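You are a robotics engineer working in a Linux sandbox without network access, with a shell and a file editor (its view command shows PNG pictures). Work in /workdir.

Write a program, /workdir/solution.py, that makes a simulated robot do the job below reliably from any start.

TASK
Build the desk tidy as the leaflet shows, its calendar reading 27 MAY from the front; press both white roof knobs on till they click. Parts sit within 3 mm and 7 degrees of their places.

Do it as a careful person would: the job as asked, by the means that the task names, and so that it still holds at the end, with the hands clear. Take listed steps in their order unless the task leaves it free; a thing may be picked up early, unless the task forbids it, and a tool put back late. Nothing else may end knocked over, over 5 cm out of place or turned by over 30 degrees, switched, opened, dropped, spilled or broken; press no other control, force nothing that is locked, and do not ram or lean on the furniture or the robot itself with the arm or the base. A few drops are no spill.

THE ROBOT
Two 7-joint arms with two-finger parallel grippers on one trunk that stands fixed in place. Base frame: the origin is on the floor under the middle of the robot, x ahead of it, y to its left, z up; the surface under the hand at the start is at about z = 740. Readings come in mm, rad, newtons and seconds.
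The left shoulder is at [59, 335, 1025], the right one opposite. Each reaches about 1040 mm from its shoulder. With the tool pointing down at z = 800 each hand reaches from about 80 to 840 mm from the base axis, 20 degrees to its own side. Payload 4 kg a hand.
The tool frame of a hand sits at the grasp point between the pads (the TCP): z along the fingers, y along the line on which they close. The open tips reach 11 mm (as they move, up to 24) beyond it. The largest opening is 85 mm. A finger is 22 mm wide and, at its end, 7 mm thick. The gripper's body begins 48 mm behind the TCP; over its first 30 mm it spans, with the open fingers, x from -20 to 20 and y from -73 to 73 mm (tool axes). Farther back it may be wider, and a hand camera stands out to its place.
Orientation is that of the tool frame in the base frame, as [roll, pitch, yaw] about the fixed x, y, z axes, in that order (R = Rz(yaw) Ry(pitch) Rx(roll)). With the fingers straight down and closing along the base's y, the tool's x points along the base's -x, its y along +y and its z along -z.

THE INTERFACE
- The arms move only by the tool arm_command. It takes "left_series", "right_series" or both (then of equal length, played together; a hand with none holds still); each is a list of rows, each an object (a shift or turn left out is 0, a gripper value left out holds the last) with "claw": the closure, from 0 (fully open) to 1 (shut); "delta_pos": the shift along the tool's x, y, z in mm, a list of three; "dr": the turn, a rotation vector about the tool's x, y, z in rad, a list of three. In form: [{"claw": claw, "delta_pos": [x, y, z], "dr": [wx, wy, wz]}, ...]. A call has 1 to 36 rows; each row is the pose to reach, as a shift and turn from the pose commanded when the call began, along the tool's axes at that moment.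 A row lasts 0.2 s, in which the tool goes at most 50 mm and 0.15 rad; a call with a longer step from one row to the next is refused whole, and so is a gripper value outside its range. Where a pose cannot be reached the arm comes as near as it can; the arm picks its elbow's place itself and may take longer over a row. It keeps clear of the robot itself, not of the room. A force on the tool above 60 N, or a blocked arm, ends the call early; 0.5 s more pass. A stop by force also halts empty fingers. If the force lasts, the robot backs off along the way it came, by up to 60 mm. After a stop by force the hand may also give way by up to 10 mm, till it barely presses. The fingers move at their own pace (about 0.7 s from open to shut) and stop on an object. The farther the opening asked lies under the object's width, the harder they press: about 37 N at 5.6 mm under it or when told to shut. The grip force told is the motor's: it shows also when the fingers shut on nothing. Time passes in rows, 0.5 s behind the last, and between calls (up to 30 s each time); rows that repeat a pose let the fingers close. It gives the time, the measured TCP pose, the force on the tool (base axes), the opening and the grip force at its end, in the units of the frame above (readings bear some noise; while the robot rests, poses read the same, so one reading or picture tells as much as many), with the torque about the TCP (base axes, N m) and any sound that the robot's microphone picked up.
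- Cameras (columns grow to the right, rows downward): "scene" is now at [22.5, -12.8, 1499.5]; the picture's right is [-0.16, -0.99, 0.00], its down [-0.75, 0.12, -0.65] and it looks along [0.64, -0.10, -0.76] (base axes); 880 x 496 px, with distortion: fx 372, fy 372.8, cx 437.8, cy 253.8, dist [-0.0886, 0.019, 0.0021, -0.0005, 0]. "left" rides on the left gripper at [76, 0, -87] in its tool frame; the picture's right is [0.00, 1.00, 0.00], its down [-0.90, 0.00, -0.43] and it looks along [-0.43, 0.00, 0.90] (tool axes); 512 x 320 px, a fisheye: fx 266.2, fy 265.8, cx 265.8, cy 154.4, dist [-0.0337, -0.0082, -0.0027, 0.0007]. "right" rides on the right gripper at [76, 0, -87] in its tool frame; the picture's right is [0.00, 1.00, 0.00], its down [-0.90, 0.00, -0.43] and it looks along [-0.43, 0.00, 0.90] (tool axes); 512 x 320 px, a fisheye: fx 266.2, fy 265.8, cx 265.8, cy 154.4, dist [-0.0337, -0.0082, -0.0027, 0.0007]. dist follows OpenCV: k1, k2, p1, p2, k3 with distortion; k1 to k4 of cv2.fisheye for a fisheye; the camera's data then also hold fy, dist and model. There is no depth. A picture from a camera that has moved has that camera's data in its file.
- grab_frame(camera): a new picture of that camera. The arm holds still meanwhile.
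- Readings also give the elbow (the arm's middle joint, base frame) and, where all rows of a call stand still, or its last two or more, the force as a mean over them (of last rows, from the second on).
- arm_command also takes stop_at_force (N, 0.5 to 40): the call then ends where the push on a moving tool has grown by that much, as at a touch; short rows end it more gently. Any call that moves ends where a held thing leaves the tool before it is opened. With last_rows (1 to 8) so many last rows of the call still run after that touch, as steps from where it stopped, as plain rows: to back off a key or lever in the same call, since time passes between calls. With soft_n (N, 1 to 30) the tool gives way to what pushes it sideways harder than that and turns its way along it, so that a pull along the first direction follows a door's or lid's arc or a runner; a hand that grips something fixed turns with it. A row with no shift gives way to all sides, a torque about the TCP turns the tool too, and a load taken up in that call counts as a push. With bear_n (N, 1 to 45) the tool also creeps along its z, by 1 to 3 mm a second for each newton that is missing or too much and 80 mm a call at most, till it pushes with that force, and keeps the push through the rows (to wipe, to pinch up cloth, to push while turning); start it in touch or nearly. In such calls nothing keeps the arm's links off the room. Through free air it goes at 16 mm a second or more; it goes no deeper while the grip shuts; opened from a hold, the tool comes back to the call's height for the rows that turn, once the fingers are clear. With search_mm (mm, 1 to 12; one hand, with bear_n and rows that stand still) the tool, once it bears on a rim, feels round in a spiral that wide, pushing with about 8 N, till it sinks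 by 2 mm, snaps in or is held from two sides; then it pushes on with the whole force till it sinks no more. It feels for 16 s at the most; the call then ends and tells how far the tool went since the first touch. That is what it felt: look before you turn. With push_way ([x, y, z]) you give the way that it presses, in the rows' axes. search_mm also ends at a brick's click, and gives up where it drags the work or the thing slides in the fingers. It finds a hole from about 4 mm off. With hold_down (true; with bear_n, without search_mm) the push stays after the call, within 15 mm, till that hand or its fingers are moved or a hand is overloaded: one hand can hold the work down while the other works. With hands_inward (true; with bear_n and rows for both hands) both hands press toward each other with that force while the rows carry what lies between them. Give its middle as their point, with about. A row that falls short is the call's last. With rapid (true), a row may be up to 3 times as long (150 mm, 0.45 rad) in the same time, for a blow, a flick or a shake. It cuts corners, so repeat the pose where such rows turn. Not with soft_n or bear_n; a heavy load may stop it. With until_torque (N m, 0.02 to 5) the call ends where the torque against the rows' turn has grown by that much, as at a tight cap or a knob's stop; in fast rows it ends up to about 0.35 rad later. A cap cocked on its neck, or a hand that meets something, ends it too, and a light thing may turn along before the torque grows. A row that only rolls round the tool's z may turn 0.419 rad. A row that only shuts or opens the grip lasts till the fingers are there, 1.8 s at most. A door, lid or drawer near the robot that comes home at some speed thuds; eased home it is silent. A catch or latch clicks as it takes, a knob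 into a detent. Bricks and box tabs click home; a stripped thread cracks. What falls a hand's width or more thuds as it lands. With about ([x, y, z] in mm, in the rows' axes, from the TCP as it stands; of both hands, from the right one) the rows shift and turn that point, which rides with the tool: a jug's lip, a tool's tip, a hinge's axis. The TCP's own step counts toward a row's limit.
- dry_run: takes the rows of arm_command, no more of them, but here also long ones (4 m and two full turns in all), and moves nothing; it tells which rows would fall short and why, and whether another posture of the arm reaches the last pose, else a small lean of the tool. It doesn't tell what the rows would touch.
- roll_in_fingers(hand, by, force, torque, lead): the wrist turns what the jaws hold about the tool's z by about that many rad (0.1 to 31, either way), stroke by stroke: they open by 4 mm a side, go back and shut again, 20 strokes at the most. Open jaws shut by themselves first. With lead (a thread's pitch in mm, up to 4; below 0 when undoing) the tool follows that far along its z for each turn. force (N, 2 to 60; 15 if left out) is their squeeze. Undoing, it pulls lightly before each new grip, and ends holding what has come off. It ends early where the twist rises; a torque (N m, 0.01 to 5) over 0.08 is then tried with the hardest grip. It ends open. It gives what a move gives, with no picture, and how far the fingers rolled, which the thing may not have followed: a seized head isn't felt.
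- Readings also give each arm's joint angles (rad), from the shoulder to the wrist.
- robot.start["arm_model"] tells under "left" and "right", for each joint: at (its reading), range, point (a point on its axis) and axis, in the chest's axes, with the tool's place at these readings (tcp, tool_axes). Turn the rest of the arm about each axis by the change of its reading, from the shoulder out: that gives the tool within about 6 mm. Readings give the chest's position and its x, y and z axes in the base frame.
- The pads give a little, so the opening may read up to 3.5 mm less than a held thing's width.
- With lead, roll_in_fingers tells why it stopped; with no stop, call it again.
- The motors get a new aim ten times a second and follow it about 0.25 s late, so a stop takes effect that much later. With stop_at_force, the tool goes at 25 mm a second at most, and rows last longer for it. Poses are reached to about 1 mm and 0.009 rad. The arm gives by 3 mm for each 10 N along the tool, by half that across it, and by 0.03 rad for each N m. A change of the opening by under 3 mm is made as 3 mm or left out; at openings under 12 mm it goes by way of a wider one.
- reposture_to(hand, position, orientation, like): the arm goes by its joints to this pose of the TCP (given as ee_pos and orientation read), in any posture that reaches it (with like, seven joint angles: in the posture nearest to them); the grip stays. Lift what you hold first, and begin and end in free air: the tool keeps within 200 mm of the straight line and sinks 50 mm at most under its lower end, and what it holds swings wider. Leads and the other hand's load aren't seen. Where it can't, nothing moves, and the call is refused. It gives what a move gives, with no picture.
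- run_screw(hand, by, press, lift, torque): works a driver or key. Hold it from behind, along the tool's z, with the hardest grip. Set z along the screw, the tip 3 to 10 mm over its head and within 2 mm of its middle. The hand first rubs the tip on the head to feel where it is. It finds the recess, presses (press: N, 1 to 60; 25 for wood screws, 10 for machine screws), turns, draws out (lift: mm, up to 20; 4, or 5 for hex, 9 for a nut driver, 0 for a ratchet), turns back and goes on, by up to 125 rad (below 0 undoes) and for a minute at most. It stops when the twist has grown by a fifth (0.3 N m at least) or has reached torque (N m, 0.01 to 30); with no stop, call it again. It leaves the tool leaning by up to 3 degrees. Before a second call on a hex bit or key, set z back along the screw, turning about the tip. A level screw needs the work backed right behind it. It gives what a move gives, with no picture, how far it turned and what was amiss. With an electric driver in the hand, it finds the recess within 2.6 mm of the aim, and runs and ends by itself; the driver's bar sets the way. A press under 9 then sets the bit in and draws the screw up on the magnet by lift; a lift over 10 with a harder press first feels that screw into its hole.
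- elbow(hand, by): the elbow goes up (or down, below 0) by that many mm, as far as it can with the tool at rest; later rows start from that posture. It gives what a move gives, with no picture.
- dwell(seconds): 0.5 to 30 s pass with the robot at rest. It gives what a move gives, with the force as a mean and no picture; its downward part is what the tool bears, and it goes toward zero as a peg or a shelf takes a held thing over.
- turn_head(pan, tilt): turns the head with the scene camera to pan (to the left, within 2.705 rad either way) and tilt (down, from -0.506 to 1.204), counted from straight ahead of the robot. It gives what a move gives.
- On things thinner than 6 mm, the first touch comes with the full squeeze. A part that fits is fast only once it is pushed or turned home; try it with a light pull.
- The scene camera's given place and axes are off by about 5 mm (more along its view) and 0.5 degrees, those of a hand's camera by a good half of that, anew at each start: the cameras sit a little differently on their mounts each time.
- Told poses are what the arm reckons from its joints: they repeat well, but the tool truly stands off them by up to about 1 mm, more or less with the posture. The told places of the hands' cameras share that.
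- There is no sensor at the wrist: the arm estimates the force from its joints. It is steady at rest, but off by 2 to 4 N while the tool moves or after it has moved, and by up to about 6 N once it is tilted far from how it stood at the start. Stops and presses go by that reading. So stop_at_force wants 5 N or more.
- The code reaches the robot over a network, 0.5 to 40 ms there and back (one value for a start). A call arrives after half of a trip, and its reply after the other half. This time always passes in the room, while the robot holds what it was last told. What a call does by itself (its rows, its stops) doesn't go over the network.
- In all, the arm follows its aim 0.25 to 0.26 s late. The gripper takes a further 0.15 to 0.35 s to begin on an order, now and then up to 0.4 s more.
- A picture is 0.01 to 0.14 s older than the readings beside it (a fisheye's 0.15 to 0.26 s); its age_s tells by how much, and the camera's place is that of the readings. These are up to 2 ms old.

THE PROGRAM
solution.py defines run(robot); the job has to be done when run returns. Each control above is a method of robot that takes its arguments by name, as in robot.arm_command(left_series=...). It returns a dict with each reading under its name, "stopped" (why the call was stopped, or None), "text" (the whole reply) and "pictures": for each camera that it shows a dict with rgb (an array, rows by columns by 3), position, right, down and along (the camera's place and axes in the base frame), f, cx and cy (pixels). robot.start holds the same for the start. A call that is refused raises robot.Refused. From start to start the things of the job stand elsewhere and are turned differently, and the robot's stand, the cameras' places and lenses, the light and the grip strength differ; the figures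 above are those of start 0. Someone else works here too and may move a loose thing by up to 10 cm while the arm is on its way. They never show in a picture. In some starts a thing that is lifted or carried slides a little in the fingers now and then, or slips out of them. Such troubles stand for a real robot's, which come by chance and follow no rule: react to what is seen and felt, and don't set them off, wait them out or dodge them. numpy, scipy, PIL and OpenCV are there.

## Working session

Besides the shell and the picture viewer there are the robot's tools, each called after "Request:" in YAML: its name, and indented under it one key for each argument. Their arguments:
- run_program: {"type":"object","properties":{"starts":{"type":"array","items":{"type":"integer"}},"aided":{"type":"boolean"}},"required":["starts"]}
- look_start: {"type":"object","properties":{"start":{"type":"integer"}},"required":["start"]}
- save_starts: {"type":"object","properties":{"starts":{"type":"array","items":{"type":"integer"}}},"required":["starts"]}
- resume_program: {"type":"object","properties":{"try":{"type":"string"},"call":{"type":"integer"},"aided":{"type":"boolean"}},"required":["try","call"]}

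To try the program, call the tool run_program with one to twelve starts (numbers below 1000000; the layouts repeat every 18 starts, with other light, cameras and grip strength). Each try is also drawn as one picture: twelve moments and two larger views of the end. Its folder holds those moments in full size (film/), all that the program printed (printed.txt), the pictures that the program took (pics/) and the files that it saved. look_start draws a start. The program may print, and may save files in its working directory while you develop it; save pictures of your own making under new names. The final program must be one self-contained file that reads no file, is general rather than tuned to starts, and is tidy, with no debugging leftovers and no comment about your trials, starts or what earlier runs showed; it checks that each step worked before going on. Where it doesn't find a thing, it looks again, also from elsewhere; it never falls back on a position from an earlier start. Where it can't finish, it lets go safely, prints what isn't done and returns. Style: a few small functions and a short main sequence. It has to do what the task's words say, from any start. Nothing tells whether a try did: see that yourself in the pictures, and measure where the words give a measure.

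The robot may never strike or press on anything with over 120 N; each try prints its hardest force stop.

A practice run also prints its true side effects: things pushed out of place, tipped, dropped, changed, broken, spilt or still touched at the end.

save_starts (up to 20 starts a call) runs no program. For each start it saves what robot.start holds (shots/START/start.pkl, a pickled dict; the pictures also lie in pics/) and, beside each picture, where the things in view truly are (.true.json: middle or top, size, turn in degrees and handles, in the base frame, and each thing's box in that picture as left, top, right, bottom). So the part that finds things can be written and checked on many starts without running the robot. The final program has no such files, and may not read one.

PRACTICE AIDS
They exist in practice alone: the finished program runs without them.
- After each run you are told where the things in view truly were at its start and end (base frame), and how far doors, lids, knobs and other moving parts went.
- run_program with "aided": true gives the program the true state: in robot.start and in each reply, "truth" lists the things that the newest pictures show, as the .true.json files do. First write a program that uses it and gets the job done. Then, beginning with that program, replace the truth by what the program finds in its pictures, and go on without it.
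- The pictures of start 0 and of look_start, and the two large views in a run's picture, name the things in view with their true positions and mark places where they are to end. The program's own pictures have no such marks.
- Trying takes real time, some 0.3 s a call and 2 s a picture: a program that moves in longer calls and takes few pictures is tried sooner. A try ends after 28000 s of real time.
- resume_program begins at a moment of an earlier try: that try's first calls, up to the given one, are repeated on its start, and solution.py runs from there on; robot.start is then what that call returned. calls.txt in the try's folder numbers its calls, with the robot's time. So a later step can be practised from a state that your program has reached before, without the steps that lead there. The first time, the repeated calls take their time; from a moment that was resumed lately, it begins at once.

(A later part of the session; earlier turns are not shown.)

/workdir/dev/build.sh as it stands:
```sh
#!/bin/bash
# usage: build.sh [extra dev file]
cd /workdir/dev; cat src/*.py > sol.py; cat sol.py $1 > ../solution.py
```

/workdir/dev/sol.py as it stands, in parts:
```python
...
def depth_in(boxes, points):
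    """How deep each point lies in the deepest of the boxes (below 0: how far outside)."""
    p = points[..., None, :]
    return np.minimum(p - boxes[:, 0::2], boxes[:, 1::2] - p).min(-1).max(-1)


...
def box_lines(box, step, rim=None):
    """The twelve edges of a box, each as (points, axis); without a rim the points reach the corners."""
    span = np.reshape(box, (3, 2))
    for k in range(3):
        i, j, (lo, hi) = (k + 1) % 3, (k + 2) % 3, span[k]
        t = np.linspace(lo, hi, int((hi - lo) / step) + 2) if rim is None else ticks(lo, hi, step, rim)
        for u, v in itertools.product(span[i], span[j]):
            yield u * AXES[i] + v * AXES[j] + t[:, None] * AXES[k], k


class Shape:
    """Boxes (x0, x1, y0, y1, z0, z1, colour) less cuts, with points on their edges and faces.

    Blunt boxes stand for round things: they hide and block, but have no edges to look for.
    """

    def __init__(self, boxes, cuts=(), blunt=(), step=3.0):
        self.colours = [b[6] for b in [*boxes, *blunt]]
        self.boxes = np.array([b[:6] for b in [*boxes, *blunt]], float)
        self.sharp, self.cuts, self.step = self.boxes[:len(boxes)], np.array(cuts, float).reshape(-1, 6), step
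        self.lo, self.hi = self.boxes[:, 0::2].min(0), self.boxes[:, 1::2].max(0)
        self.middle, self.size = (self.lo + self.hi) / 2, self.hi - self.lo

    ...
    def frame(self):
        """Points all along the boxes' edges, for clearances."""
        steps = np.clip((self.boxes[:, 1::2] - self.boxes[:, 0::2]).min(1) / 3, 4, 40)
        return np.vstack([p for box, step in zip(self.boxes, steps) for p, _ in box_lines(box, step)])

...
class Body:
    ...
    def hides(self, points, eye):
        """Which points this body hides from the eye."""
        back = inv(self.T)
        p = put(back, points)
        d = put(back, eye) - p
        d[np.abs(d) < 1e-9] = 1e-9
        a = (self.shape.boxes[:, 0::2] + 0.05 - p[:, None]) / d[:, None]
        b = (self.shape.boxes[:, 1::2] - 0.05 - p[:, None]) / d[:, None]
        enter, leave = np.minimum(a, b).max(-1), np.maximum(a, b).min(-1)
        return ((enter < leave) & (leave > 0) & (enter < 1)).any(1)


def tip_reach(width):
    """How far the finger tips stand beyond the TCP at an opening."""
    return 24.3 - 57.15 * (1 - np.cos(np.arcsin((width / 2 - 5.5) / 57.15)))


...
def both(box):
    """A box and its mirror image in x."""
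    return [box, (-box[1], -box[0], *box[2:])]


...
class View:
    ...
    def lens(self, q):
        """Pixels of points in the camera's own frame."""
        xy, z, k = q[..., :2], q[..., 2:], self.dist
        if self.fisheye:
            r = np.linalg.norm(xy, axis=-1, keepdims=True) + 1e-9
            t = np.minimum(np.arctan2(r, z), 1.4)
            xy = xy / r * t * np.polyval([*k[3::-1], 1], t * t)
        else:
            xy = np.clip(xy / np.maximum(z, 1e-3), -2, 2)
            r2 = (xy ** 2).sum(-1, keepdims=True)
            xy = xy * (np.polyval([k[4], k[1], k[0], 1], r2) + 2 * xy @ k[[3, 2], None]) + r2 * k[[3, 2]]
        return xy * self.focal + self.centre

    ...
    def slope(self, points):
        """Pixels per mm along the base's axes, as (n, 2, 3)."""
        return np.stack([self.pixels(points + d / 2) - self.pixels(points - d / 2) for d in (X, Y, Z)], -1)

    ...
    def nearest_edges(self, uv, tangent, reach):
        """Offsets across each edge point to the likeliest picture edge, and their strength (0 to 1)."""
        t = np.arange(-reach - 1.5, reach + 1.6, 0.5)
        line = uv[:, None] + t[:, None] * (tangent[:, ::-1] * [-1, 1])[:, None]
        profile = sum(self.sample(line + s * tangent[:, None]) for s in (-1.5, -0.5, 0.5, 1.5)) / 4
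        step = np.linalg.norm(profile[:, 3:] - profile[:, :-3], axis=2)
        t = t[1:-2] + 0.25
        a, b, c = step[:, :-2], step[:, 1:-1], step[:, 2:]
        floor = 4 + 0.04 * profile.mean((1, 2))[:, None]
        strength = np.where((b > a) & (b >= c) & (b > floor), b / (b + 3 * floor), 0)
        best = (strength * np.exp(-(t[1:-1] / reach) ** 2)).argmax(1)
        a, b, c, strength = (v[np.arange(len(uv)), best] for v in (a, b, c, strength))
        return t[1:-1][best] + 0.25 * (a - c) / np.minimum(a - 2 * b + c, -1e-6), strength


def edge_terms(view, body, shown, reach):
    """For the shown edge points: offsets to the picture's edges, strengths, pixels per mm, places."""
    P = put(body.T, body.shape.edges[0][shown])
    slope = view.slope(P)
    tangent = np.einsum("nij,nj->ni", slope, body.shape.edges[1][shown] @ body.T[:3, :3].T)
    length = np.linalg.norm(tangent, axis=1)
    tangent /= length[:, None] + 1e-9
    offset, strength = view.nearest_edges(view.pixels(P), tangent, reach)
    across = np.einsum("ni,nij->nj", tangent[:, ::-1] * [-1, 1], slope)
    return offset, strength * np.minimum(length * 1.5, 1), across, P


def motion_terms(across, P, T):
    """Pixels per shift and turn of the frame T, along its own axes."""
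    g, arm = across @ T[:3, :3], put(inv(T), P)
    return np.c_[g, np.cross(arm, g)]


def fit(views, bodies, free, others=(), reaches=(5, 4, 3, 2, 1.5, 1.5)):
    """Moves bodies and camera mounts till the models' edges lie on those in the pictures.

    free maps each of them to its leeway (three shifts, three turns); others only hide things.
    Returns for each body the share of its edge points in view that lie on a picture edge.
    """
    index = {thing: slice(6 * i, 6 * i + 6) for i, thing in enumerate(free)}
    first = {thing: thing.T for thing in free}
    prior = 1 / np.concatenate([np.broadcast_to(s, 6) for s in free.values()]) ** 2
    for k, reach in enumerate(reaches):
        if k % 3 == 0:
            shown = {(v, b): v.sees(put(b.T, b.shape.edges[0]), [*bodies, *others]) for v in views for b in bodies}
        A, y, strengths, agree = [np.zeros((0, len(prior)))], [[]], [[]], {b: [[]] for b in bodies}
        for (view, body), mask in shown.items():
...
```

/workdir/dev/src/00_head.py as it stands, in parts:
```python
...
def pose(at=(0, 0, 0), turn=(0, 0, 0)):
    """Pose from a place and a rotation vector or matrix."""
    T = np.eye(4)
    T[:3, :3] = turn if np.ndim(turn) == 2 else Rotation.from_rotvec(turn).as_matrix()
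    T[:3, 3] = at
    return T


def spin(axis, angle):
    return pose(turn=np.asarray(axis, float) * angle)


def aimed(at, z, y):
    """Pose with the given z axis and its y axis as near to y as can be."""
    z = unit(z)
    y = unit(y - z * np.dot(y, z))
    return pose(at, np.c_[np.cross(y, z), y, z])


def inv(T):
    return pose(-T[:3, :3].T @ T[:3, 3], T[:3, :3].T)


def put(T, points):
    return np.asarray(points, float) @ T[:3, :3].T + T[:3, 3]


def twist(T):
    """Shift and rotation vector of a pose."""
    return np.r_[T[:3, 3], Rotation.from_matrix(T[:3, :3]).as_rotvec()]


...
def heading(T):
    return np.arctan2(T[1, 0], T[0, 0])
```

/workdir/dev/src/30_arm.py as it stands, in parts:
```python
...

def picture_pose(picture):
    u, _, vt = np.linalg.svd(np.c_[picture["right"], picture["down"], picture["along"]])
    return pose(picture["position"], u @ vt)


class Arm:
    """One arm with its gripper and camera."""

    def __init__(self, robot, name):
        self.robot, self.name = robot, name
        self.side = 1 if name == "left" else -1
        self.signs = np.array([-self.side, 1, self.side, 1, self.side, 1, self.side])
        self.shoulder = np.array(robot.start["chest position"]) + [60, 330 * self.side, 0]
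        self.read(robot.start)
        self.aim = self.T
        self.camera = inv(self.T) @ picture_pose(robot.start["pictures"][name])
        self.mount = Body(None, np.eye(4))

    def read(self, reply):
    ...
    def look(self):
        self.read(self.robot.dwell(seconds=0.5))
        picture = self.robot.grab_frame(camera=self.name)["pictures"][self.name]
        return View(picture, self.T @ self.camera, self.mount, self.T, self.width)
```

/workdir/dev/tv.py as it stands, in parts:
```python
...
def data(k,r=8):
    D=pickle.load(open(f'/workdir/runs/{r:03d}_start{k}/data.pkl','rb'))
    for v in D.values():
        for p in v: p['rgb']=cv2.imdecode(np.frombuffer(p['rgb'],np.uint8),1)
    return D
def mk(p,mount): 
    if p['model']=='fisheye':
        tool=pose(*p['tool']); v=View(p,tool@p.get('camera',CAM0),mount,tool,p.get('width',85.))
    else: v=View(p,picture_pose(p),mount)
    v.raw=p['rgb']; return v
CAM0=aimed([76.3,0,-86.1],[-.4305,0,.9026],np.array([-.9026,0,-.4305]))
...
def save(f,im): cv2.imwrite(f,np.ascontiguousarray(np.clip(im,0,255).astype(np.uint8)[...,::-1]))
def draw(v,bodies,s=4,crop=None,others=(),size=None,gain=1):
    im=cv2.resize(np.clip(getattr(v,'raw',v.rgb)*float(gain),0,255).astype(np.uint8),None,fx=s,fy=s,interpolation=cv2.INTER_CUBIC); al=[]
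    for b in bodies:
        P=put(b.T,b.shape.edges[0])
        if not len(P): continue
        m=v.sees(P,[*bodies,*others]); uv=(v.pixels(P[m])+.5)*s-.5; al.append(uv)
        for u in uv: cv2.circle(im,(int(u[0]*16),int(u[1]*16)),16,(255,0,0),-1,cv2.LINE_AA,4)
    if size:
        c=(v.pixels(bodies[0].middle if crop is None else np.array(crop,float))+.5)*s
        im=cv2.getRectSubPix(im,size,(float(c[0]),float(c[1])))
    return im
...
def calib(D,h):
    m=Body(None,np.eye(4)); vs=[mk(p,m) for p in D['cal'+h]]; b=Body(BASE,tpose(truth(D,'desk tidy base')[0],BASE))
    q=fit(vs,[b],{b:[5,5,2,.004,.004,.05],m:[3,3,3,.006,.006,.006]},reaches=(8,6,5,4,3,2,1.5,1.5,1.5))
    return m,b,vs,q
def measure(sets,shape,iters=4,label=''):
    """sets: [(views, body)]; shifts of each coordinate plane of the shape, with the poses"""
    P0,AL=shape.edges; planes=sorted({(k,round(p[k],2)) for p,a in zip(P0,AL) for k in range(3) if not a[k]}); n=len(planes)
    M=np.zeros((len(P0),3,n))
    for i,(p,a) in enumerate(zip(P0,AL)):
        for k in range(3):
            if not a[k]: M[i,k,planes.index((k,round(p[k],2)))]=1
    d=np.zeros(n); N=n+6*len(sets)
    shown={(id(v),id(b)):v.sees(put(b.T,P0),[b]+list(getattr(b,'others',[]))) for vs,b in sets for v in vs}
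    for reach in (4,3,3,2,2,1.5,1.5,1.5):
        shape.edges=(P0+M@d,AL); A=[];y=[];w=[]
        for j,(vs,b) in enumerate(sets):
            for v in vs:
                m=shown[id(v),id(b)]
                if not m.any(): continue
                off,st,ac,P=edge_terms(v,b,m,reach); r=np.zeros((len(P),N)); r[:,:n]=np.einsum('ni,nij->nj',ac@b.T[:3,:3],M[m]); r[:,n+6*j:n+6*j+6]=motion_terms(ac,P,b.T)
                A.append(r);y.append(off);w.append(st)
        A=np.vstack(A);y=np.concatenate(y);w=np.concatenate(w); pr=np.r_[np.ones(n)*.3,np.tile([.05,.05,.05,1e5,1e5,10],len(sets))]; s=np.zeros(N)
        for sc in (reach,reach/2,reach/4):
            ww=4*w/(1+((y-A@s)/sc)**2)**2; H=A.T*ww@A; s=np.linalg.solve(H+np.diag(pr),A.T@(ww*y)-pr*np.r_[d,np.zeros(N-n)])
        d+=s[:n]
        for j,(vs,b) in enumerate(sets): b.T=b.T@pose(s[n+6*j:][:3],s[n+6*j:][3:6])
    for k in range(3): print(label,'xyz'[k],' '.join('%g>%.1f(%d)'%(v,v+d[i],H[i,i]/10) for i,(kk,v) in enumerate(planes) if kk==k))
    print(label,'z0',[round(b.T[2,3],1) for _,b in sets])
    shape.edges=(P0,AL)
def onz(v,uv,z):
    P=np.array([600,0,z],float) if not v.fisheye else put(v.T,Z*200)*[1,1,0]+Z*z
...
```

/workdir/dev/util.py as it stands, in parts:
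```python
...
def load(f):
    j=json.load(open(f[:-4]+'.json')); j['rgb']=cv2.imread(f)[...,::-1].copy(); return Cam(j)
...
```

View /tmp/a.png

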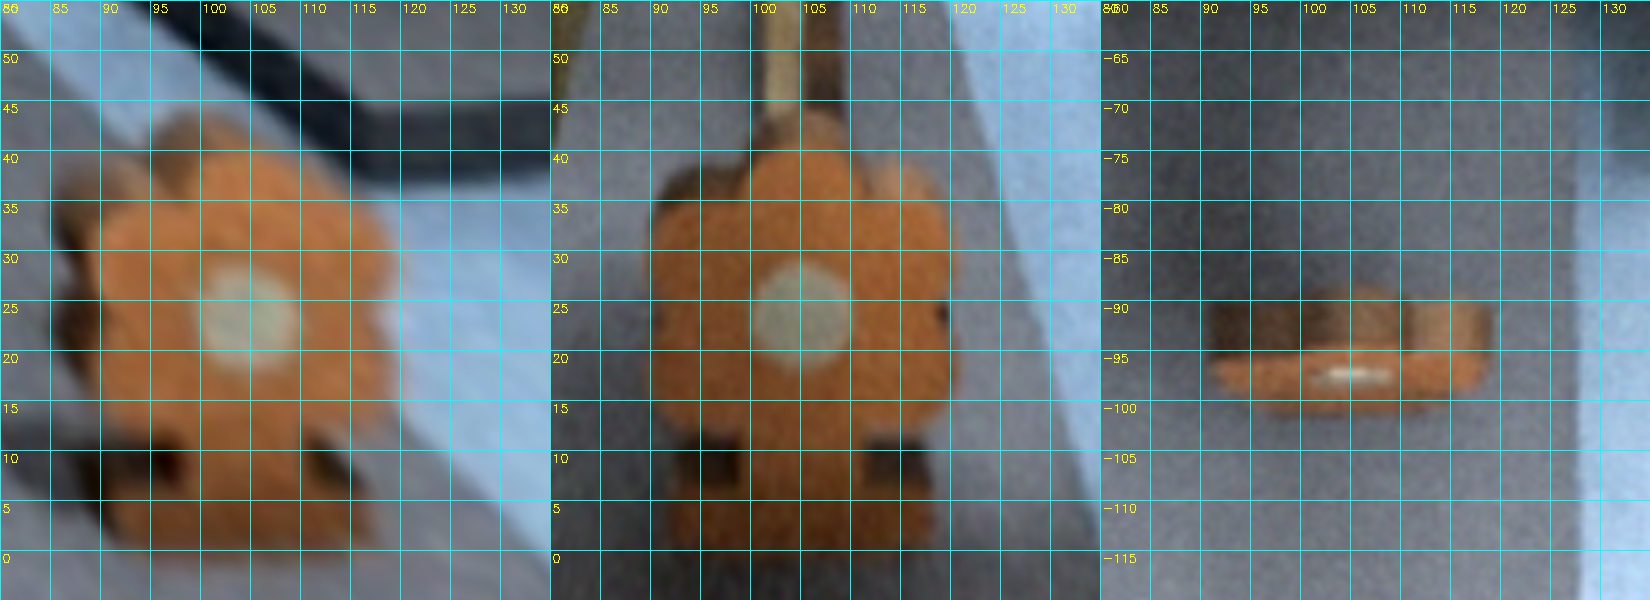

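```bash
cd /workdir/dev; cat > src/10_shape.py <<'E'
# ---------------------------------------------------------------- shapes

def depth_in(boxes, points):
    """How deep each point lies in the deepest of the boxes (below 0: how far outside)."""
    p = points[..., None, :]
    return np.minimum(p - boxes[:, 0::2], boxes[:, 1::2] - p).min(-1).max(-1)


def ticks(lo, hi, step, rim=0.0):
    rim = min(rim, (hi - lo) / 4)
    n = max(2, round((hi - lo - 2 * rim) / step))
    return lo + rim + (np.arange(n) + 0.5) * (hi - lo - 2 * rim) / n


def box_lines(box, step, rim=None):
    """The twelve edges of a box, each as (points, axis); without a rim the points reach the corners."""
    span = np.reshape(box, (3, 2))
    for k in range(3):
        i, j, (lo, hi) = (k + 1) % 3, (k + 2) % 3, span[k]
        t = np.linspace(lo, hi, int((hi - lo) / step) + 2) if rim is None else ticks(lo, hi, step, rim)
        for u, v in itertools.product(span[i], span[j]):
            yield u * AXES[i] + v * AXES[j] + t[:, None] * AXES[k], k


def ring(centre, axis, radius, count=12):
    """Points on a circle with the directions there, as (n, 6)."""
    a = np.linspace(0, 2 * np.pi, count, endpoint=False)[:, None]
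    u, v, _ = aimed(centre, axis, [0.3, 0.5, 0.1])[:3, :3].T
    return np.c_[centre + radius * (u * np.cos(a) + v * np.sin(a)), v * np.cos(a) - u * np.sin(a)]


class Shape:
    """Boxes (x0, x1, y0, y1, z0, z1, colour) less cuts, with points on their edges and faces.

    Blunt boxes stand for round things: they hide and block, and their edges are given as curves.
    """

    def __init__(self, boxes, cuts=(), blunt=(), curves=(), step=3.0):
        self.colours = [b[6] for b in [*boxes, *blunt]]
        self.boxes = np.array([b[:6] for b in [*boxes, *blunt]], float)
        self.sharp, self.cuts = self.boxes[:len(boxes)], np.array(cuts, float).reshape(-1, 6)
        self.curves, self.step = curves, step
        self.lo, self.hi = self.boxes[:, 0::2].min(0), self.boxes[:, 1::2].max(0)
        self.middle, self.size = (self.lo + self.hi) / 2, self.hi - self.lo
        self.corners = np.array(list(itertools.product(*zip(self.lo, self.hi))))

    def holds(self, points):
        inside = depth_in(self.boxes, points) > 0
        return inside & (depth_in(self.cuts, points) < 0) if len(self.cuts) else inside

    @cached_property
    def frame(self):
        """Points all along the boxes' edges, for clearances."""
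        steps = np.clip((self.boxes[:, 1::2] - self.boxes[:, 0::2]).min(1) / 3, 4, 40)
        return np.vstack([p for box, step in zip(self.boxes, steps) for p, _ in box_lines(box, step)])

    @cached_property
    def edges(self):
        """Points on the sharp edges with the directions there, as (n, 6)."""
        rims = [np.clip(cut.reshape(3, 2), box[0::2, None], box[1::2, None]) for cut in self.cuts for box in self.sharp]
        found = [np.zeros((0, 6)), *self.curves]
        for box in [*self.sharp, *(r for r in rims if np.ptp(r, axis=1).all())]:
            for p, k in box_lines(box, self.step, 1.5):
                a, b = 0.1 * AXES[k - 1], 0.1 * AXES[k - 2]
                p = p[self.holds(p[:, None] + [a + b, a - b, b - a, -a - b]).sum(1) % 2 == 1]
                found.append(np.c_[p, np.tile(AXES[k], (len(p), 1))])
        return np.unique(np.vstack(found).round(3), axis=0)

    def outline(self, eye):
        return self.edges

    @cached_property
    def faces(self):
        """Points on the surface with their normals, as (n, 6), and their colours."""
        found, colours = [], []
        for (box, colour), k, side in itertools.product(zip(self.boxes, self.colours), range(3), (0, 1)):
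            span, normal = box.reshape(3, 2), AXES[k] * (2 * side - 1)
            p = np.array(list(itertools.product(*([span[k, side]] if i == k else ticks(*span[i], 2 * self.step, 1)
                                                  for i in range(3)))))
            p = p[self.holds(p - 0.1 * normal) & ~self.holds(p + 0.1 * normal) & (colour is not None)]
            found.append(np.c_[p, np.tile(normal, (len(p), 1))])
            colours += [colour] * len(p)
        return np.vstack(found), np.array(colours)


class Ball(Shape):
    """A ball round the origin, whose outline depends on where it is seen from."""

    def __init__(self, radius, foot, colour):
        r = radius * 0.55
        super().__init__([], blunt=[(-r, r, -r, r, -r, r, colour)], step=1.5)
        self.radius, self.lo[2] = radius, -foot
        self.corners = np.array(list(itertools.product((-radius, radius), (-radius, radius), (-foot, radius))))
        self.size = np.ptp(self.corners, axis=0)

    def outline(self, eye):
        k = (self.radius / np.linalg.norm(eye)) ** 2
        return ring(k * eye, eye, self.radius * np.sqrt(1 - k), 40)


class Body:
    """A shape at a pose. With a parent, it moves with that body."""

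    def __init__(self, shape, local=None, parent=None):
        self.shape, self.local, self.parent = shape, local, parent

    @property
    def T(self):
        return self.parent.T @ self.local if self.parent else self.local

    @T.setter
    def T(self, T):
        self.local = inv(self.parent.T) @ T if self.parent else T

    @property
    def middle(self):
        return put(self.T, self.shape.middle)

    def hides(self, points, eye):
        """Which points this body hides from the eye."""
        back = inv(self.T)
        p = put(back, points)
        d = put(back, eye) - p
        d[np.abs(d) < 1e-9] = 1e-9
        a = (self.shape.boxes[:, 0::2] + 0.05 - p[:, None]) / d[:, None]
        b = (self.shape.boxes[:, 1::2] - 0.05 - p[:, None]) / d[:, None]
        enter, leave = np.minimum(a, b).max(-1), np.maximum(a, b).min(-1)
        return ((enter < leave) & (leave > 0) & (enter < 1)).any(1)

    def clearance(self, others, enough=25.0):
        """The least distance to the other bodies, up to enough; below 0 they overlap."""
        least, back = enough, inv(self.T)
        for other in others:
            T = back @ other.T
            corners = put(T, other.shape.corners)
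            if np.maximum(corners.min(0) - self.shape.hi, self.shape.lo - corners.max(0)).max() < least:
                for shape, p in (self.shape, put(T, other.shape.frame)), (other.shape, put(inv(T), self.shape.frame)):
                    p = p[((p > shape.lo - least) & (p < shape.hi + least)).all(1)]
                    least = min(least, -depth_in(shape.boxes, p).max(initial=-least))
        return least


def both(box):
    """A box and its mirror image in x."""
    return [box, (-box[1], -box[0], *box[2:])]


def tip_reach(width):
    """How far the finger tips stand beyond the TCP at an opening."""
    return 24.3 - 57.15 * (1 - np.cos(np.arcsin((width / 2 - 5.5) / 57.15)))


@lru_cache
def gripper(width, grown=0):
    """The fingers with their links, the hand, the cameras and the wrist, in the tool frame."""
    w, tip = width / 2, tip_reach(width)
    finger = [(11, w, w + 7, tip - 37, tip), (11, w, w + 14.5, tip - 43, tip - 7),
              (15, w, w + 27, tip - 52, tip - 44), (20, min(w, 8), min(w + 45, 73), -80, tip - 52)]
    boxes = [(-x - grown, x + grown, *sorted((s * y0, s * (y1 + grown))), z0, z1 + grown, None)
             for x, y0, y1, z0, z1 in finger for s in (-1, 1)]
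    hand = [(-20, 20, -40, 40, -80, -48, None), (-46, 46, -50, 50, -355, -80, None),
            (50, 100, -22, 22, -115, -68, None), (0, 90, -50, 50, -205, -140, None)]
    return Shape([], blunt=boxes + hand[:2 if grown else 4])


E
cat > src/15_kit.py <<'E'
# ---------------------------------------------------------------- the kit
# A part's frame lies as in the finished tidy: x to the right seen from the front, y to the back, z up.

def gap(u):
    return u - 3.25, u + 3.25


def tall_wall(side):
    """The ledge is on the face that looks to the middle of the tidy."""
    ledge = (*sorted((-3 * side, -8.5 * side)), -38, 21.5, 0, 26, "wood")
    return Shape([(-3, 3, -38, 38, 0, 84, "purple"), (-3, 3, -15, 9, -8, 0, "purple"), ledge],
                 [(-4, 4, *gap(-25), 45, 85), (-4, 4, *gap(25), -1, 35)], [(-2.3, 2.3, -11.3, -6.7, 84, 100, "wood")])


def flower():
    hearts = [put(spin(Y, k * np.pi / 3), 10 * Z) + 24 * Z for k in range(6)]
    petals = np.vstack([ring(heart, Y, 6.7, 18) for heart in hearts])
    outer = (np.linalg.norm(petals[:, None, :3] - hearts, axis=2).min(1) > 6.6) & (petals[:, 2] > 12.5)
    face = np.vstack([petals[outer & (np.linalg.norm(petals[:, :3] - 24 * Z, axis=1) > 10)], ring(24 * Z, Y, 5.3)])
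    return Shape([(-13, 13, -3, 3, 0, 7.5, "orange"), (-9, 9, -3, 3, -6, 0, "orange")], (),
                 [(-6, 6, -3, 3, 7.5, 37, "orange"), (-13.5, 13.5, -3, 3, 14.5, 33.5, "orange")],
                 [face + [0, y, 0, 0, 0, 0] for y in (-3, 3)])


def bar(colour):
    return Shape([(-36, 36, -6, 6, -6, 6, colour)])


def cube(colour):
    return Shape([(-18, 18, -18, 18, -18, 18, colour)])


BASE = Shape([(-130, 130, -46, 46, -13, 0, "wood")],
             [*both((*gap(40.5), -16.3, 8.2, -9, 1)), *both((*gap(108.5), -16.3, 8.2, -9, 1)),
              *both((42.3, 72.8, *gap(24), -9, 1))])
BACK_WALL = Shape([(-123.5, 123.5, -3, 3, 0, 70, "wood"), *both((42.5, 72.5, -3, 3, -8, 0, "wood"))],
                  [c for x, z in ((40.5, 35), (74.5, 52), (108.5, 35)) for c in both((*gap(x), -4, 4, z, 71))])
END_WALL = Shape([(-3, 3, -38, 38, 0, 70, "teal"), (-3, 3, -15, 9, -8, 0, "teal")],
                 [(-4, 4, *gap(-25), 45, 71), (-4, 4, *gap(25), -1, 35)])
DIVIDER = Shape([(-3, 3, -38, 38, 0, 70, "yellow")], [(-4, 4, *gap(y), -1, 52) for y in (-25, 25)])
FRONT_PANEL = Shape([(-43, 43, -3, 3, 45, 70, "pink"), (-36.7, 43, -3, 3, 0, 45, "pink")],
                    [(*gap(28), -4, 4, -1, 45), (*gap(-6), -4, 4, 52, 71)])
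DRAWER = Shape([(-31.5, 31.5, -28.5, -24.6, 0, 24, "pink"), (-31.5, 31.5, 25, 28.5, 0, 24, "wood"),
                *both((28, 31.5, -24.6, 25, 0, 24, "wood")), (-28, 28, -24.6, 25, 0, 3.8, "wood")],
               blunt=[(-6, 6, -39.5, -28.5, 6, 18, None)])
SHELF = Shape([(-37, 37, -29.5, 29.5, 0, 6, "wood"), (-25, 25, 8.5, 14.4, 6, 34, "wood")])
ROOF = Shape([(-52, 52, -29, 29, 0, 6, "wood")], [(-9.2, 9.2, *gap(0), -1, 7)],
             curves=[ring([x, 0, 6], Z, 2.7, 8) for x in (-40.5, 40.5)])
KNOB = Ball(7.5, 6.5, "white")

TABLE_TOP = 740.0
TABLE = Shape([(-400, 400, -605, 605, -25, 0, "table")], step=25)
WALLS = Shape([(400, 900, -1100, 1100, -100, 1200, None), (-900, 900, -1100, -605, -100, 1200, None)])
LEAFLET = Shape([(0, 2, -212, 212, 0, 297, "paper")], step=12)
MAT = Shape([(-131, 131, -135, 135, 0, 6, "dark")], step=8)
STAND = Shape([(-128, 128, -20, 20, -12, 0, "dark")], step=8)
RACK = Shape([(-133, 133, -112, 48, -12, 0, "dark")], step=8)


E
cat > src/20_vision.py <<'E'
# ---------------------------------------------------------------- seeing

# Each colour as log(r / g) and log(b / g) off grey, and its least and greatest brightness over the table's.
COLOURS = {"table": (-0.13, 0.09, 0.3, 9), "blue": (-0.42, 0.38, 0, 9), "green": (-0.34, -0.38, 0, 9),
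           "teal": (-0.65, -0.15, 0, 9), "pink": (0.43, 0.15, 0, 9), "purple": (0.25, 0.5, 0, 9),
           "wood": (0.15, -0.29, 0, 9), "cream": (0.08, -0.2, 0, 9), "yellow": (0.18, -0.75, 0, 9),
           "orange": (0.5, -0.55, 0, 9), "white": (0, -0.02, 0, 9), "paper": (0.02, -0.05, 0.55, 9),
           "dark": (0.02, 0.01, 0, 0.6)}


class Camera(Body):
    """What a camera's views share: the small error of its mount, and how it shows grey and the table."""

    def __init__(self):
        super().__init__(None, np.eye(4))
        self.grey, self.bright = None, None


def picture_pose(picture):
    u, _, vt = np.linalg.svd(np.c_[picture["right"], picture["down"], picture["along"]])
    return pose(picture["position"], u @ vt)


class View:
    """A picture with the camera's pose and lens, and the robot's own bodies that stand in it."""

    def __init__(self, picture, told, camera, own=()):
        self.told, self.camera, self.own = told, camera, list(own)
        self.focal = np.array([picture["f"], picture.get("fy", picture["f"])])
        self.centre = np.array([picture["cx"], picture["cy"]])
        self.dist = np.asarray(picture.get("dist", np.zeros(5)), float)
        self.fisheye = picture.get("model") == "fisheye"
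        self.rgb = cv2.GaussianBlur(picture["rgb"].astype(np.float32), (0, 0), 0.6)
        self.logs, self.maps = np.log(self.rgb + 4), {}
        if camera.grey is None:
            self.balance()

    @property
    def T(self):
        return self.told @ self.camera.T

    @property
    def eye(self):
        return self.T[:3, 3]

    def lens(self, q):
        """Pixels of points in the camera's own frame."""
        xy, z, k = q[..., :2], q[..., 2:], self.dist
        if self.fisheye:
            r = np.linalg.norm(xy, axis=-1, keepdims=True) + 1e-9
            t = np.minimum(np.arctan2(r, z), 1.4)
            xy = xy / r * t * np.polyval([*k[3::-1], 1], t * t)
        else:
            xy = np.clip(xy / np.maximum(z, 1e-3), -2, 2)
            r2 = (xy ** 2).sum(-1, keepdims=True)
            xy = xy * (np.polyval([k[4], k[1], k[0], 1], r2) + 2 * xy @ k[[3, 2], None]) + r2 * k[[3, 2]]
        return xy * self.focal + self.centre

    def pixels(self, points):
        return self.lens(put(inv(self.T), points))

    def slope(self, points):
        """Pixels per mm along the base's axes, as (n, 2, 3)."""
        uv = self.pixels(points[..., None, :] + np.r_[AXES, -AXES] / 2)
        return np.swapaxes(uv[..., :3, :] - uv[..., 3:, :], -1, -2)

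    def sees(self, points, bodies=()):
        uv = self.pixels(points)
        ok = (uv > 4).all(1) & (uv < np.array(self.rgb.shape[1::-1]) - 5).all(1)
        if self.fisheye:
            ok &= np.linalg.norm(uv - self.centre, axis=1) < 245
        for body in [*self.own, *bodies]:
            ok[ok] = ~body.hides(points[ok], self.eye)
        return ok

    def sample(self, uv, image=None):
        return cv2.remap(self.rgb if image is None else image, np.ascontiguousarray(uv, np.float32), None,
                         cv2.INTER_LINEAR, borderMode=cv2.BORDER_REPLICATE)

    def balance(self):
        """Learns the camera's colour cast from the bluer half of the table's middle."""
        spots = np.mgrid[340:700:10, -250:300:10, TABLE_TOP:TABLE_TOP + 1].reshape(3, -1).T
        logs = self.sample(self.pixels(spots[self.sees(spots)])[None], self.logs)[0]
        blue = logs[:, 2] - logs[:, 0]
        table = np.median(logs[blue >= np.median(blue)], axis=0)
        self.camera.grey, self.camera.bright = table[[0, 2]] - table[1] - [-0.15, 0.11], table.mean()

    def likeness(self, colour):
        """For each pixel, how well it shows the colour, from 0 to 1."""
        if colour not in self.maps:
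            *hue, least, most = COLOURS[colour]
            hue, seen = np.array(hue), self.logs[..., [0, 2]] - self.logs[..., [1]] - self.camera.grey
            depth = np.clip(seen @ hue / (hue @ hue), 0.7, 1.4)[..., None]
            like = np.exp(-((seen - depth * hue) ** 2).sum(-1) / (0.085 + 0.1 * np.linalg.norm(hue)) ** 2)
            light = np.exp(self.logs.mean(-1) - self.camera.bright)
            like *= (light > least) & (light < most)
            if colour == "white":
                around = cv2.medianBlur(self.rgb[..., 0].astype(np.uint8), 91 if self.fisheye else 21)
                like *= np.clip((self.logs[..., 0] - np.log(around + 4.0) - 0.03) / 0.12, 0, 1)
            self.maps[colour] = like.astype(np.float32)
        return self.maps[colour]

    def grain(self, blur):
        """Edge strength and direction about each pixel, as a vector at twice the edge's angle."""
        if blur not in self.maps:
            gx, gy = (cv2.Sobel(self.rgb, cv2.CV_32F, i, 1 - i) / 4 for i in (1, 0))
            twice = np.dstack([(gy * gy - gx * gx).sum(-1), -2 * (gx * gy).sum(-1)])
            floor = (10 + 0.1 * self.rgb.mean(-1, keepdims=True)) ** 2
            twice /= np.linalg.norm(twice, axis=-1, keepdims=True) + floor
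            self.maps[blur] = cv2.GaussianBlur(twice, (0, 0), blur)
        return self.maps[blur]

    def edge_points(self, body, bodies):
        """The body's edge points that are in sight, in its own frame."""
        edges = body.shape.outline(put(inv(body.T), self.eye))
        return edges[self.sees(put(body.T, edges[:, :3]), bodies)]

    def face_points(self, body, bodies):
        """The body's surface points that face the camera in plain sight, and their colours."""
        faces, colours = body.shape.faces
        points, normals = put(body.T, faces[:, :3]), faces[:, 3:] @ body.T[:3, :3].T
        ok = ((self.eye - points) * normals).sum(1) > 0.3 * np.linalg.norm(self.eye - points, axis=1)
        ok[ok] = self.sees(points[ok], bodies)
        return points[ok], colours[ok]

    def traces(self, T, edges):
        """Edge points in the base frame, with their slopes and their directions in the picture."""
        points = put(T, edges[:, :3])
        slope = self.slope(points)
        tangent = np.einsum("nij,nj->ni", slope, edges[:, 3:] @ T[:3, :3].T)
        return points, slope, tangent / (np.linalg.norm(tangent, axis=1, keepdims=True) + 1e-9)

    def nearest_edges(self, uv, tangent, reach):
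        """Offsets across each edge point to the likeliest picture edge, and their strength (0 to 1)."""
        t = np.arange(-reach - 1.5, reach + 1.6, 0.5)
        line = uv[:, None] + t[:, None] * (tangent[:, ::-1] * [-1, 1])[:, None]
        profile = sum(self.sample(line + s * tangent[:, None]) for s in (-1.5, -0.5, 0.5, 1.5)) / 4
        step = np.linalg.norm(profile[:, 3:] - profile[:, :-3], axis=2)
        t = t[1:-2] + 0.25
        a, b, c = step[:, :-2], step[:, 1:-1], step[:, 2:]
        floor = 4 + 0.04 * profile.mean((1, 2))[:, None]
        strength = np.where((b > a) & (b >= c) & (b > floor), b / (b + 3 * floor), 0)
        best = (strength * np.exp(-(t[1:-1] / reach) ** 2)).argmax(1)
        a, b, c, strength = (v[np.arange(len(uv)), best] for v in (a, b, c, strength))
        return t[1:-1][best] + 0.25 * (a - c) / np.minimum(a - 2 * b + c, -1e-6), strength


def motion_terms(across, points, T):
    """Pixels per shift and turn of the frame T, along its own axes."""
    g = across @ T[:3, :3]
    return np.c_[g, np.cross(put(inv(T), points), g)]


def fit(views, bodies, free, others=(), reaches=(5, 4, 3, 2, 1.5, 1.5)):
    """Moves bodies and camera mounts till the models' edges lie on those in the pictures.

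    free maps each of them to its leeway (three shifts, three turns); others only hide things.
    Returns for each body the share of its edge points in sight that lie on a picture edge.
    """
    index = {thing: slice(6 * i, 6 * i + 6) for i, thing in enumerate(free)}
    first = {thing: thing.local for thing in free}
    prior = 1 / np.concatenate([np.broadcast_to(s, 6) for s in free.values()]) ** 2
    for k, reach in enumerate(reaches):
        if k % 3 == 0:
            shown = {(v, b): v.edge_points(b, [*bodies, *others]) for v in views for b in bodies}
        A, y, strengths, agree = [np.zeros((0, len(prior)))], [[]], [[]], {b: [[]] for b in bodies}
        for (view, body), edges in shown.items():
            if len(edges):
                points, slope, tangent = view.traces(body.T, edges)
                offset, strength = view.nearest_edges(view.pixels(points), tangent, reach)
                across = np.einsum("ni,nij->nj", tangent[:, ::-1] * [-1, 1], slope)
                rows = np.zeros((len(points), len(prior)))
                for thing in {body, body.parent} & set(free):
                    rows[:, index[thing]] = motion_terms(across, points, thing.T)
                if view.camera in free:
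                    rows[:, index[view.camera]] = -motion_terms(across, points, view.T)
                A.append(rows), y.append(offset), strengths.append(strength)
                agree[body].append((strength > 0) & (np.abs(offset) < 0.8))
        A, y, strengths = np.vstack(A), np.concatenate(y), np.concatenate(strengths)
        drift = np.concatenate([twist(inv(first[thing]) @ thing.local) for thing in free])
        step = np.zeros(len(prior))
        for scale in (reach, reach / 2, reach / 4, reach / 4):
            w = 4 * strengths / (1 + ((y - A @ step) / scale) ** 2) ** 2
            step = np.linalg.solve(A.T * w @ A + np.diag(prior), A.T @ (w * y) - prior * drift)
        for thing, i in index.items():
            thing.local = thing.local @ pose(step[i][:3], step[i][3:])
    return [np.concatenate(agree[b]).sum() / max(len(np.concatenate(agree[b])), 12) for b in bodies]


def match(view, bodies, shifts=np.zeros((1, 3)), others=(), blur=1.0):
    """How well the bodies, shifted by each of the shifts, agree with the picture's colours and edges."""
    def under(points, slope, image):
        return view.sample(view.pixels(points)[:, None] + np.swapaxes(slope @ shifts.T, 1, 2), image)

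    hues, lines = [np.zeros((2, len(shifts)))], [np.zeros((4, len(shifts)))]
    for body in bodies:
        points, colours = view.face_points(body, [*bodies, *others])
        for colour in set(colours):
            some = points[colours == colour][::1 + len(points) // 100]
            hues.append(under(some, view.slope(some), view.likeness(colour)))
        edges = view.edge_points(body, [*bodies, *others])
        if len(edges):
            points, slope, t = view.traces(body.T, edges[::1 + len(edges) // 120])
            twice = np.c_[t[:, 0] ** 2 - t[:, 1] ** 2, 2 * t[:, 0] * t[:, 1]]
            lines.append(np.maximum(np.einsum("nsk,nk->ns", under(points, slope, view.grain(blur)), twice), 0))
    return np.vstack(hues).mean(0) * np.vstack(lines).mean(0)


def search(view, bodies, starts, span, others=()):
    """Slides the first body, with its children, about each start pose; gives (score, pose), best first."""
    root, kept, found = bodies[0], bodies[0].local, []
    size = max(2 * np.linalg.norm(starts[0][:3, 3] - view.eye) / view.focal[0], span / 8)
    shifts = np.mgrid[-span:span + 0.1:size, -span:span + 0.1:size, 0:1].reshape(3, -1).T
    for T in starts:
        root.T = T
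        scores = match(view, bodies, shifts, others, blur=1.0 if span < 8 * size else 2.0)
        found.append((scores.max(), pose(shifts[scores.argmax()]) @ T))
    root.local = kept
    return sorted(found, key=lambda f: -f[0])


def blobs(view, shape, rest, known, count, colours=None):
    """The likeliest places on the table, by colour, for a shape that stands as in rest at any heading."""
    like = np.max([view.likeness(c) for c in colours or set(shape.colours) - {None}], axis=0)
    for body in known:
        for box in body.shape.boxes:
            corners = put(body.T, list(itertools.product(*box.reshape(3, 2) + [-4, 4])))
            cv2.fillConvexPoly(like, cv2.convexHull(view.pixels(corners).round().astype(np.int32)), 0)
    cell, corners = 3, put(rest, shape.corners)
    height = corners[:, 2].mean()
    grid = np.moveaxis(np.mgrid[180:1100:cell, -720:680:cell, height:height + 0.5][..., 0], 0, -1)
    seen = view.sees(grid.reshape(-1, 3)).reshape(grid.shape[:2])
    flat, best = view.sample(view.pixels(grid), like) * seen, -np.inf
    slant = grid[seen].mean(0) - view.eye
    for heading_ in np.arange(0, np.pi, np.pi / 18):
        p = put(spin(Z, heading_), corners - corners.mean(0))
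        p = (p - p[:, 2:] * slant / slant[2])[:, 1::-1] / cell
        half = int(np.abs(p).max()) + 5
        inner = cv2.fillConvexPoly(np.zeros((2 * half + 1,) * 2), cv2.convexHull((p + half).round().astype(np.int32)), 1)
        rim = cv2.dilate(inner, np.ones((7, 7))) - inner
        best = np.maximum(best, cv2.filter2D(flat, -1, inner / inner.sum() - 0.7 * rim / rim.sum()))
    peaks = np.argwhere((best == cv2.dilate(best, np.ones((13, 13)))) & (best > 0.03))
    return [grid[i, j] for i, j in sorted(peaks, key=lambda p: -best[p[0], p[1]])[:count]]


E
python - <<'E'
s=open('src/30_arm.py').read()
a=s.index('def picture_pose'); b=s.index('class Arm')
s=s[:a]+s[b:]
s=s.replace("""        self.camera = inv(self.T) @ picture_pose(robot.start["pictures"][name])
        self.mount = Body(None, np.eye(4))""","""        self.mount = inv(self.T) @ picture_pose(robot.start["pictures"][name])
        self.camera = Camera()""").replace("return View(picture, self.T @ self.camera, self.mount, self.T, self.width)","return View(picture, self.T @ self.mount, self.camera, [Body(gripper(round(self.width), 1), self.T)])")
open('src/30_arm.py','w').write(s)
s=open('tv.py').read()
s=s.replace("v=View(p,tool@p.get('camera',CAM0),mount,tool,p.get('width',85.))","v=View(p,tool@p.get('camera',CAM0),mount,[Body(gripper(round(p.get('width',85)),1),tool)]); v.tool=tool")
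s=s.replace("m=Body(None,np.eye(4)); vs","m=Camera(); vs")
s=s.replace("""        P=put(b.T,b.shape.edges[0])
        if not len(P): continue
        m=v.sees(P,[*bodies,*others]); uv=(v.pixels(P[m])+.5)*s-.5; al.append(uv)""","""        P=put(b.T,v.edge_points(b,[*bodies,*others])[:,:3])
        uv=(v.pixels(P)+.5)*s-.5""")
s=s.replace("P0,AL=shape.edges;","P0,AL=shape.edges[:,:3],shape.edges[:,3:];").replace("shape.edges=(P0+M@d,AL)","E=np.c_[P0+M@d,AL]").replace("    shape.edges=(P0,AL)\n","")
s=s.replace("off,st,ac,P=edge_terms(v,b,m,reach);","P,sl,tg=v.traces(b.T,E[m]); off,st=v.nearest_edges(v.pixels(P),tg,reach); ac=np.einsum('ni,nij->nj',tg[:,::-1]*[-1,1],sl);").replace("if not a[k]","if not a[k] and abs(a).max()==1")
open('tv.py','w').write(s)
E
./build.sh
cat > t5.py <<'E'
from tv import *
# rack layout from truth
rows=[]
for k in range(18):
    T=json.load(open(glob.glob(f'../shots/{k}/pics/*scene*.true.json')[0]))['things']
    g=lambda n:sorted([t for t in T if t['name']==n],key=lambda t:-t['centre'][1])
    if min(len(g(n)) for n in('end wall','pen divider','tall inner wall','front panel'))<2: continue
    P=np.array([t['centre'] for n in('end wall','pen divider','tall inner wall','front panel') for t in g(n)])[:,:2]
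    d=P[3]-P[0]; R=spin(Z,np.arctan2(d[1],d[0]))[:2,:2]; rows.append(((P-P[:4].mean(0))@R-[22,0]).ravel())
print(np.mean(rows,0).reshape(-1,2).T,np.std(rows,0).max())
D=data(4); v=mk(D['scene'][0],Camera()); print(v.camera.grey)
ims=[v.raw]+[np.dstack([v.likeness(c) for c in cs])*255 for cs in (('pink','green','blue'),('wood','teal','purple'),('white','dark','table'),('orange','paper','yellow'))]+[np.dstack([v.grain(1.)*127+127,v.raw[...,0]*0+127])]
save('/tmp/a.png',grid([i[40:440,90:790] for i in ims],2))
E
python t5.py
```

```text
[[-109.95   22.01  -66.02   65.96  -19.24  107.29  -79.23   20.87]
 [   0.01   -0.02   -0.      0.01   -0.1    -0.07  -92.18  -91.92]] 0.5268099280626275
[-0.03  0.01]
```

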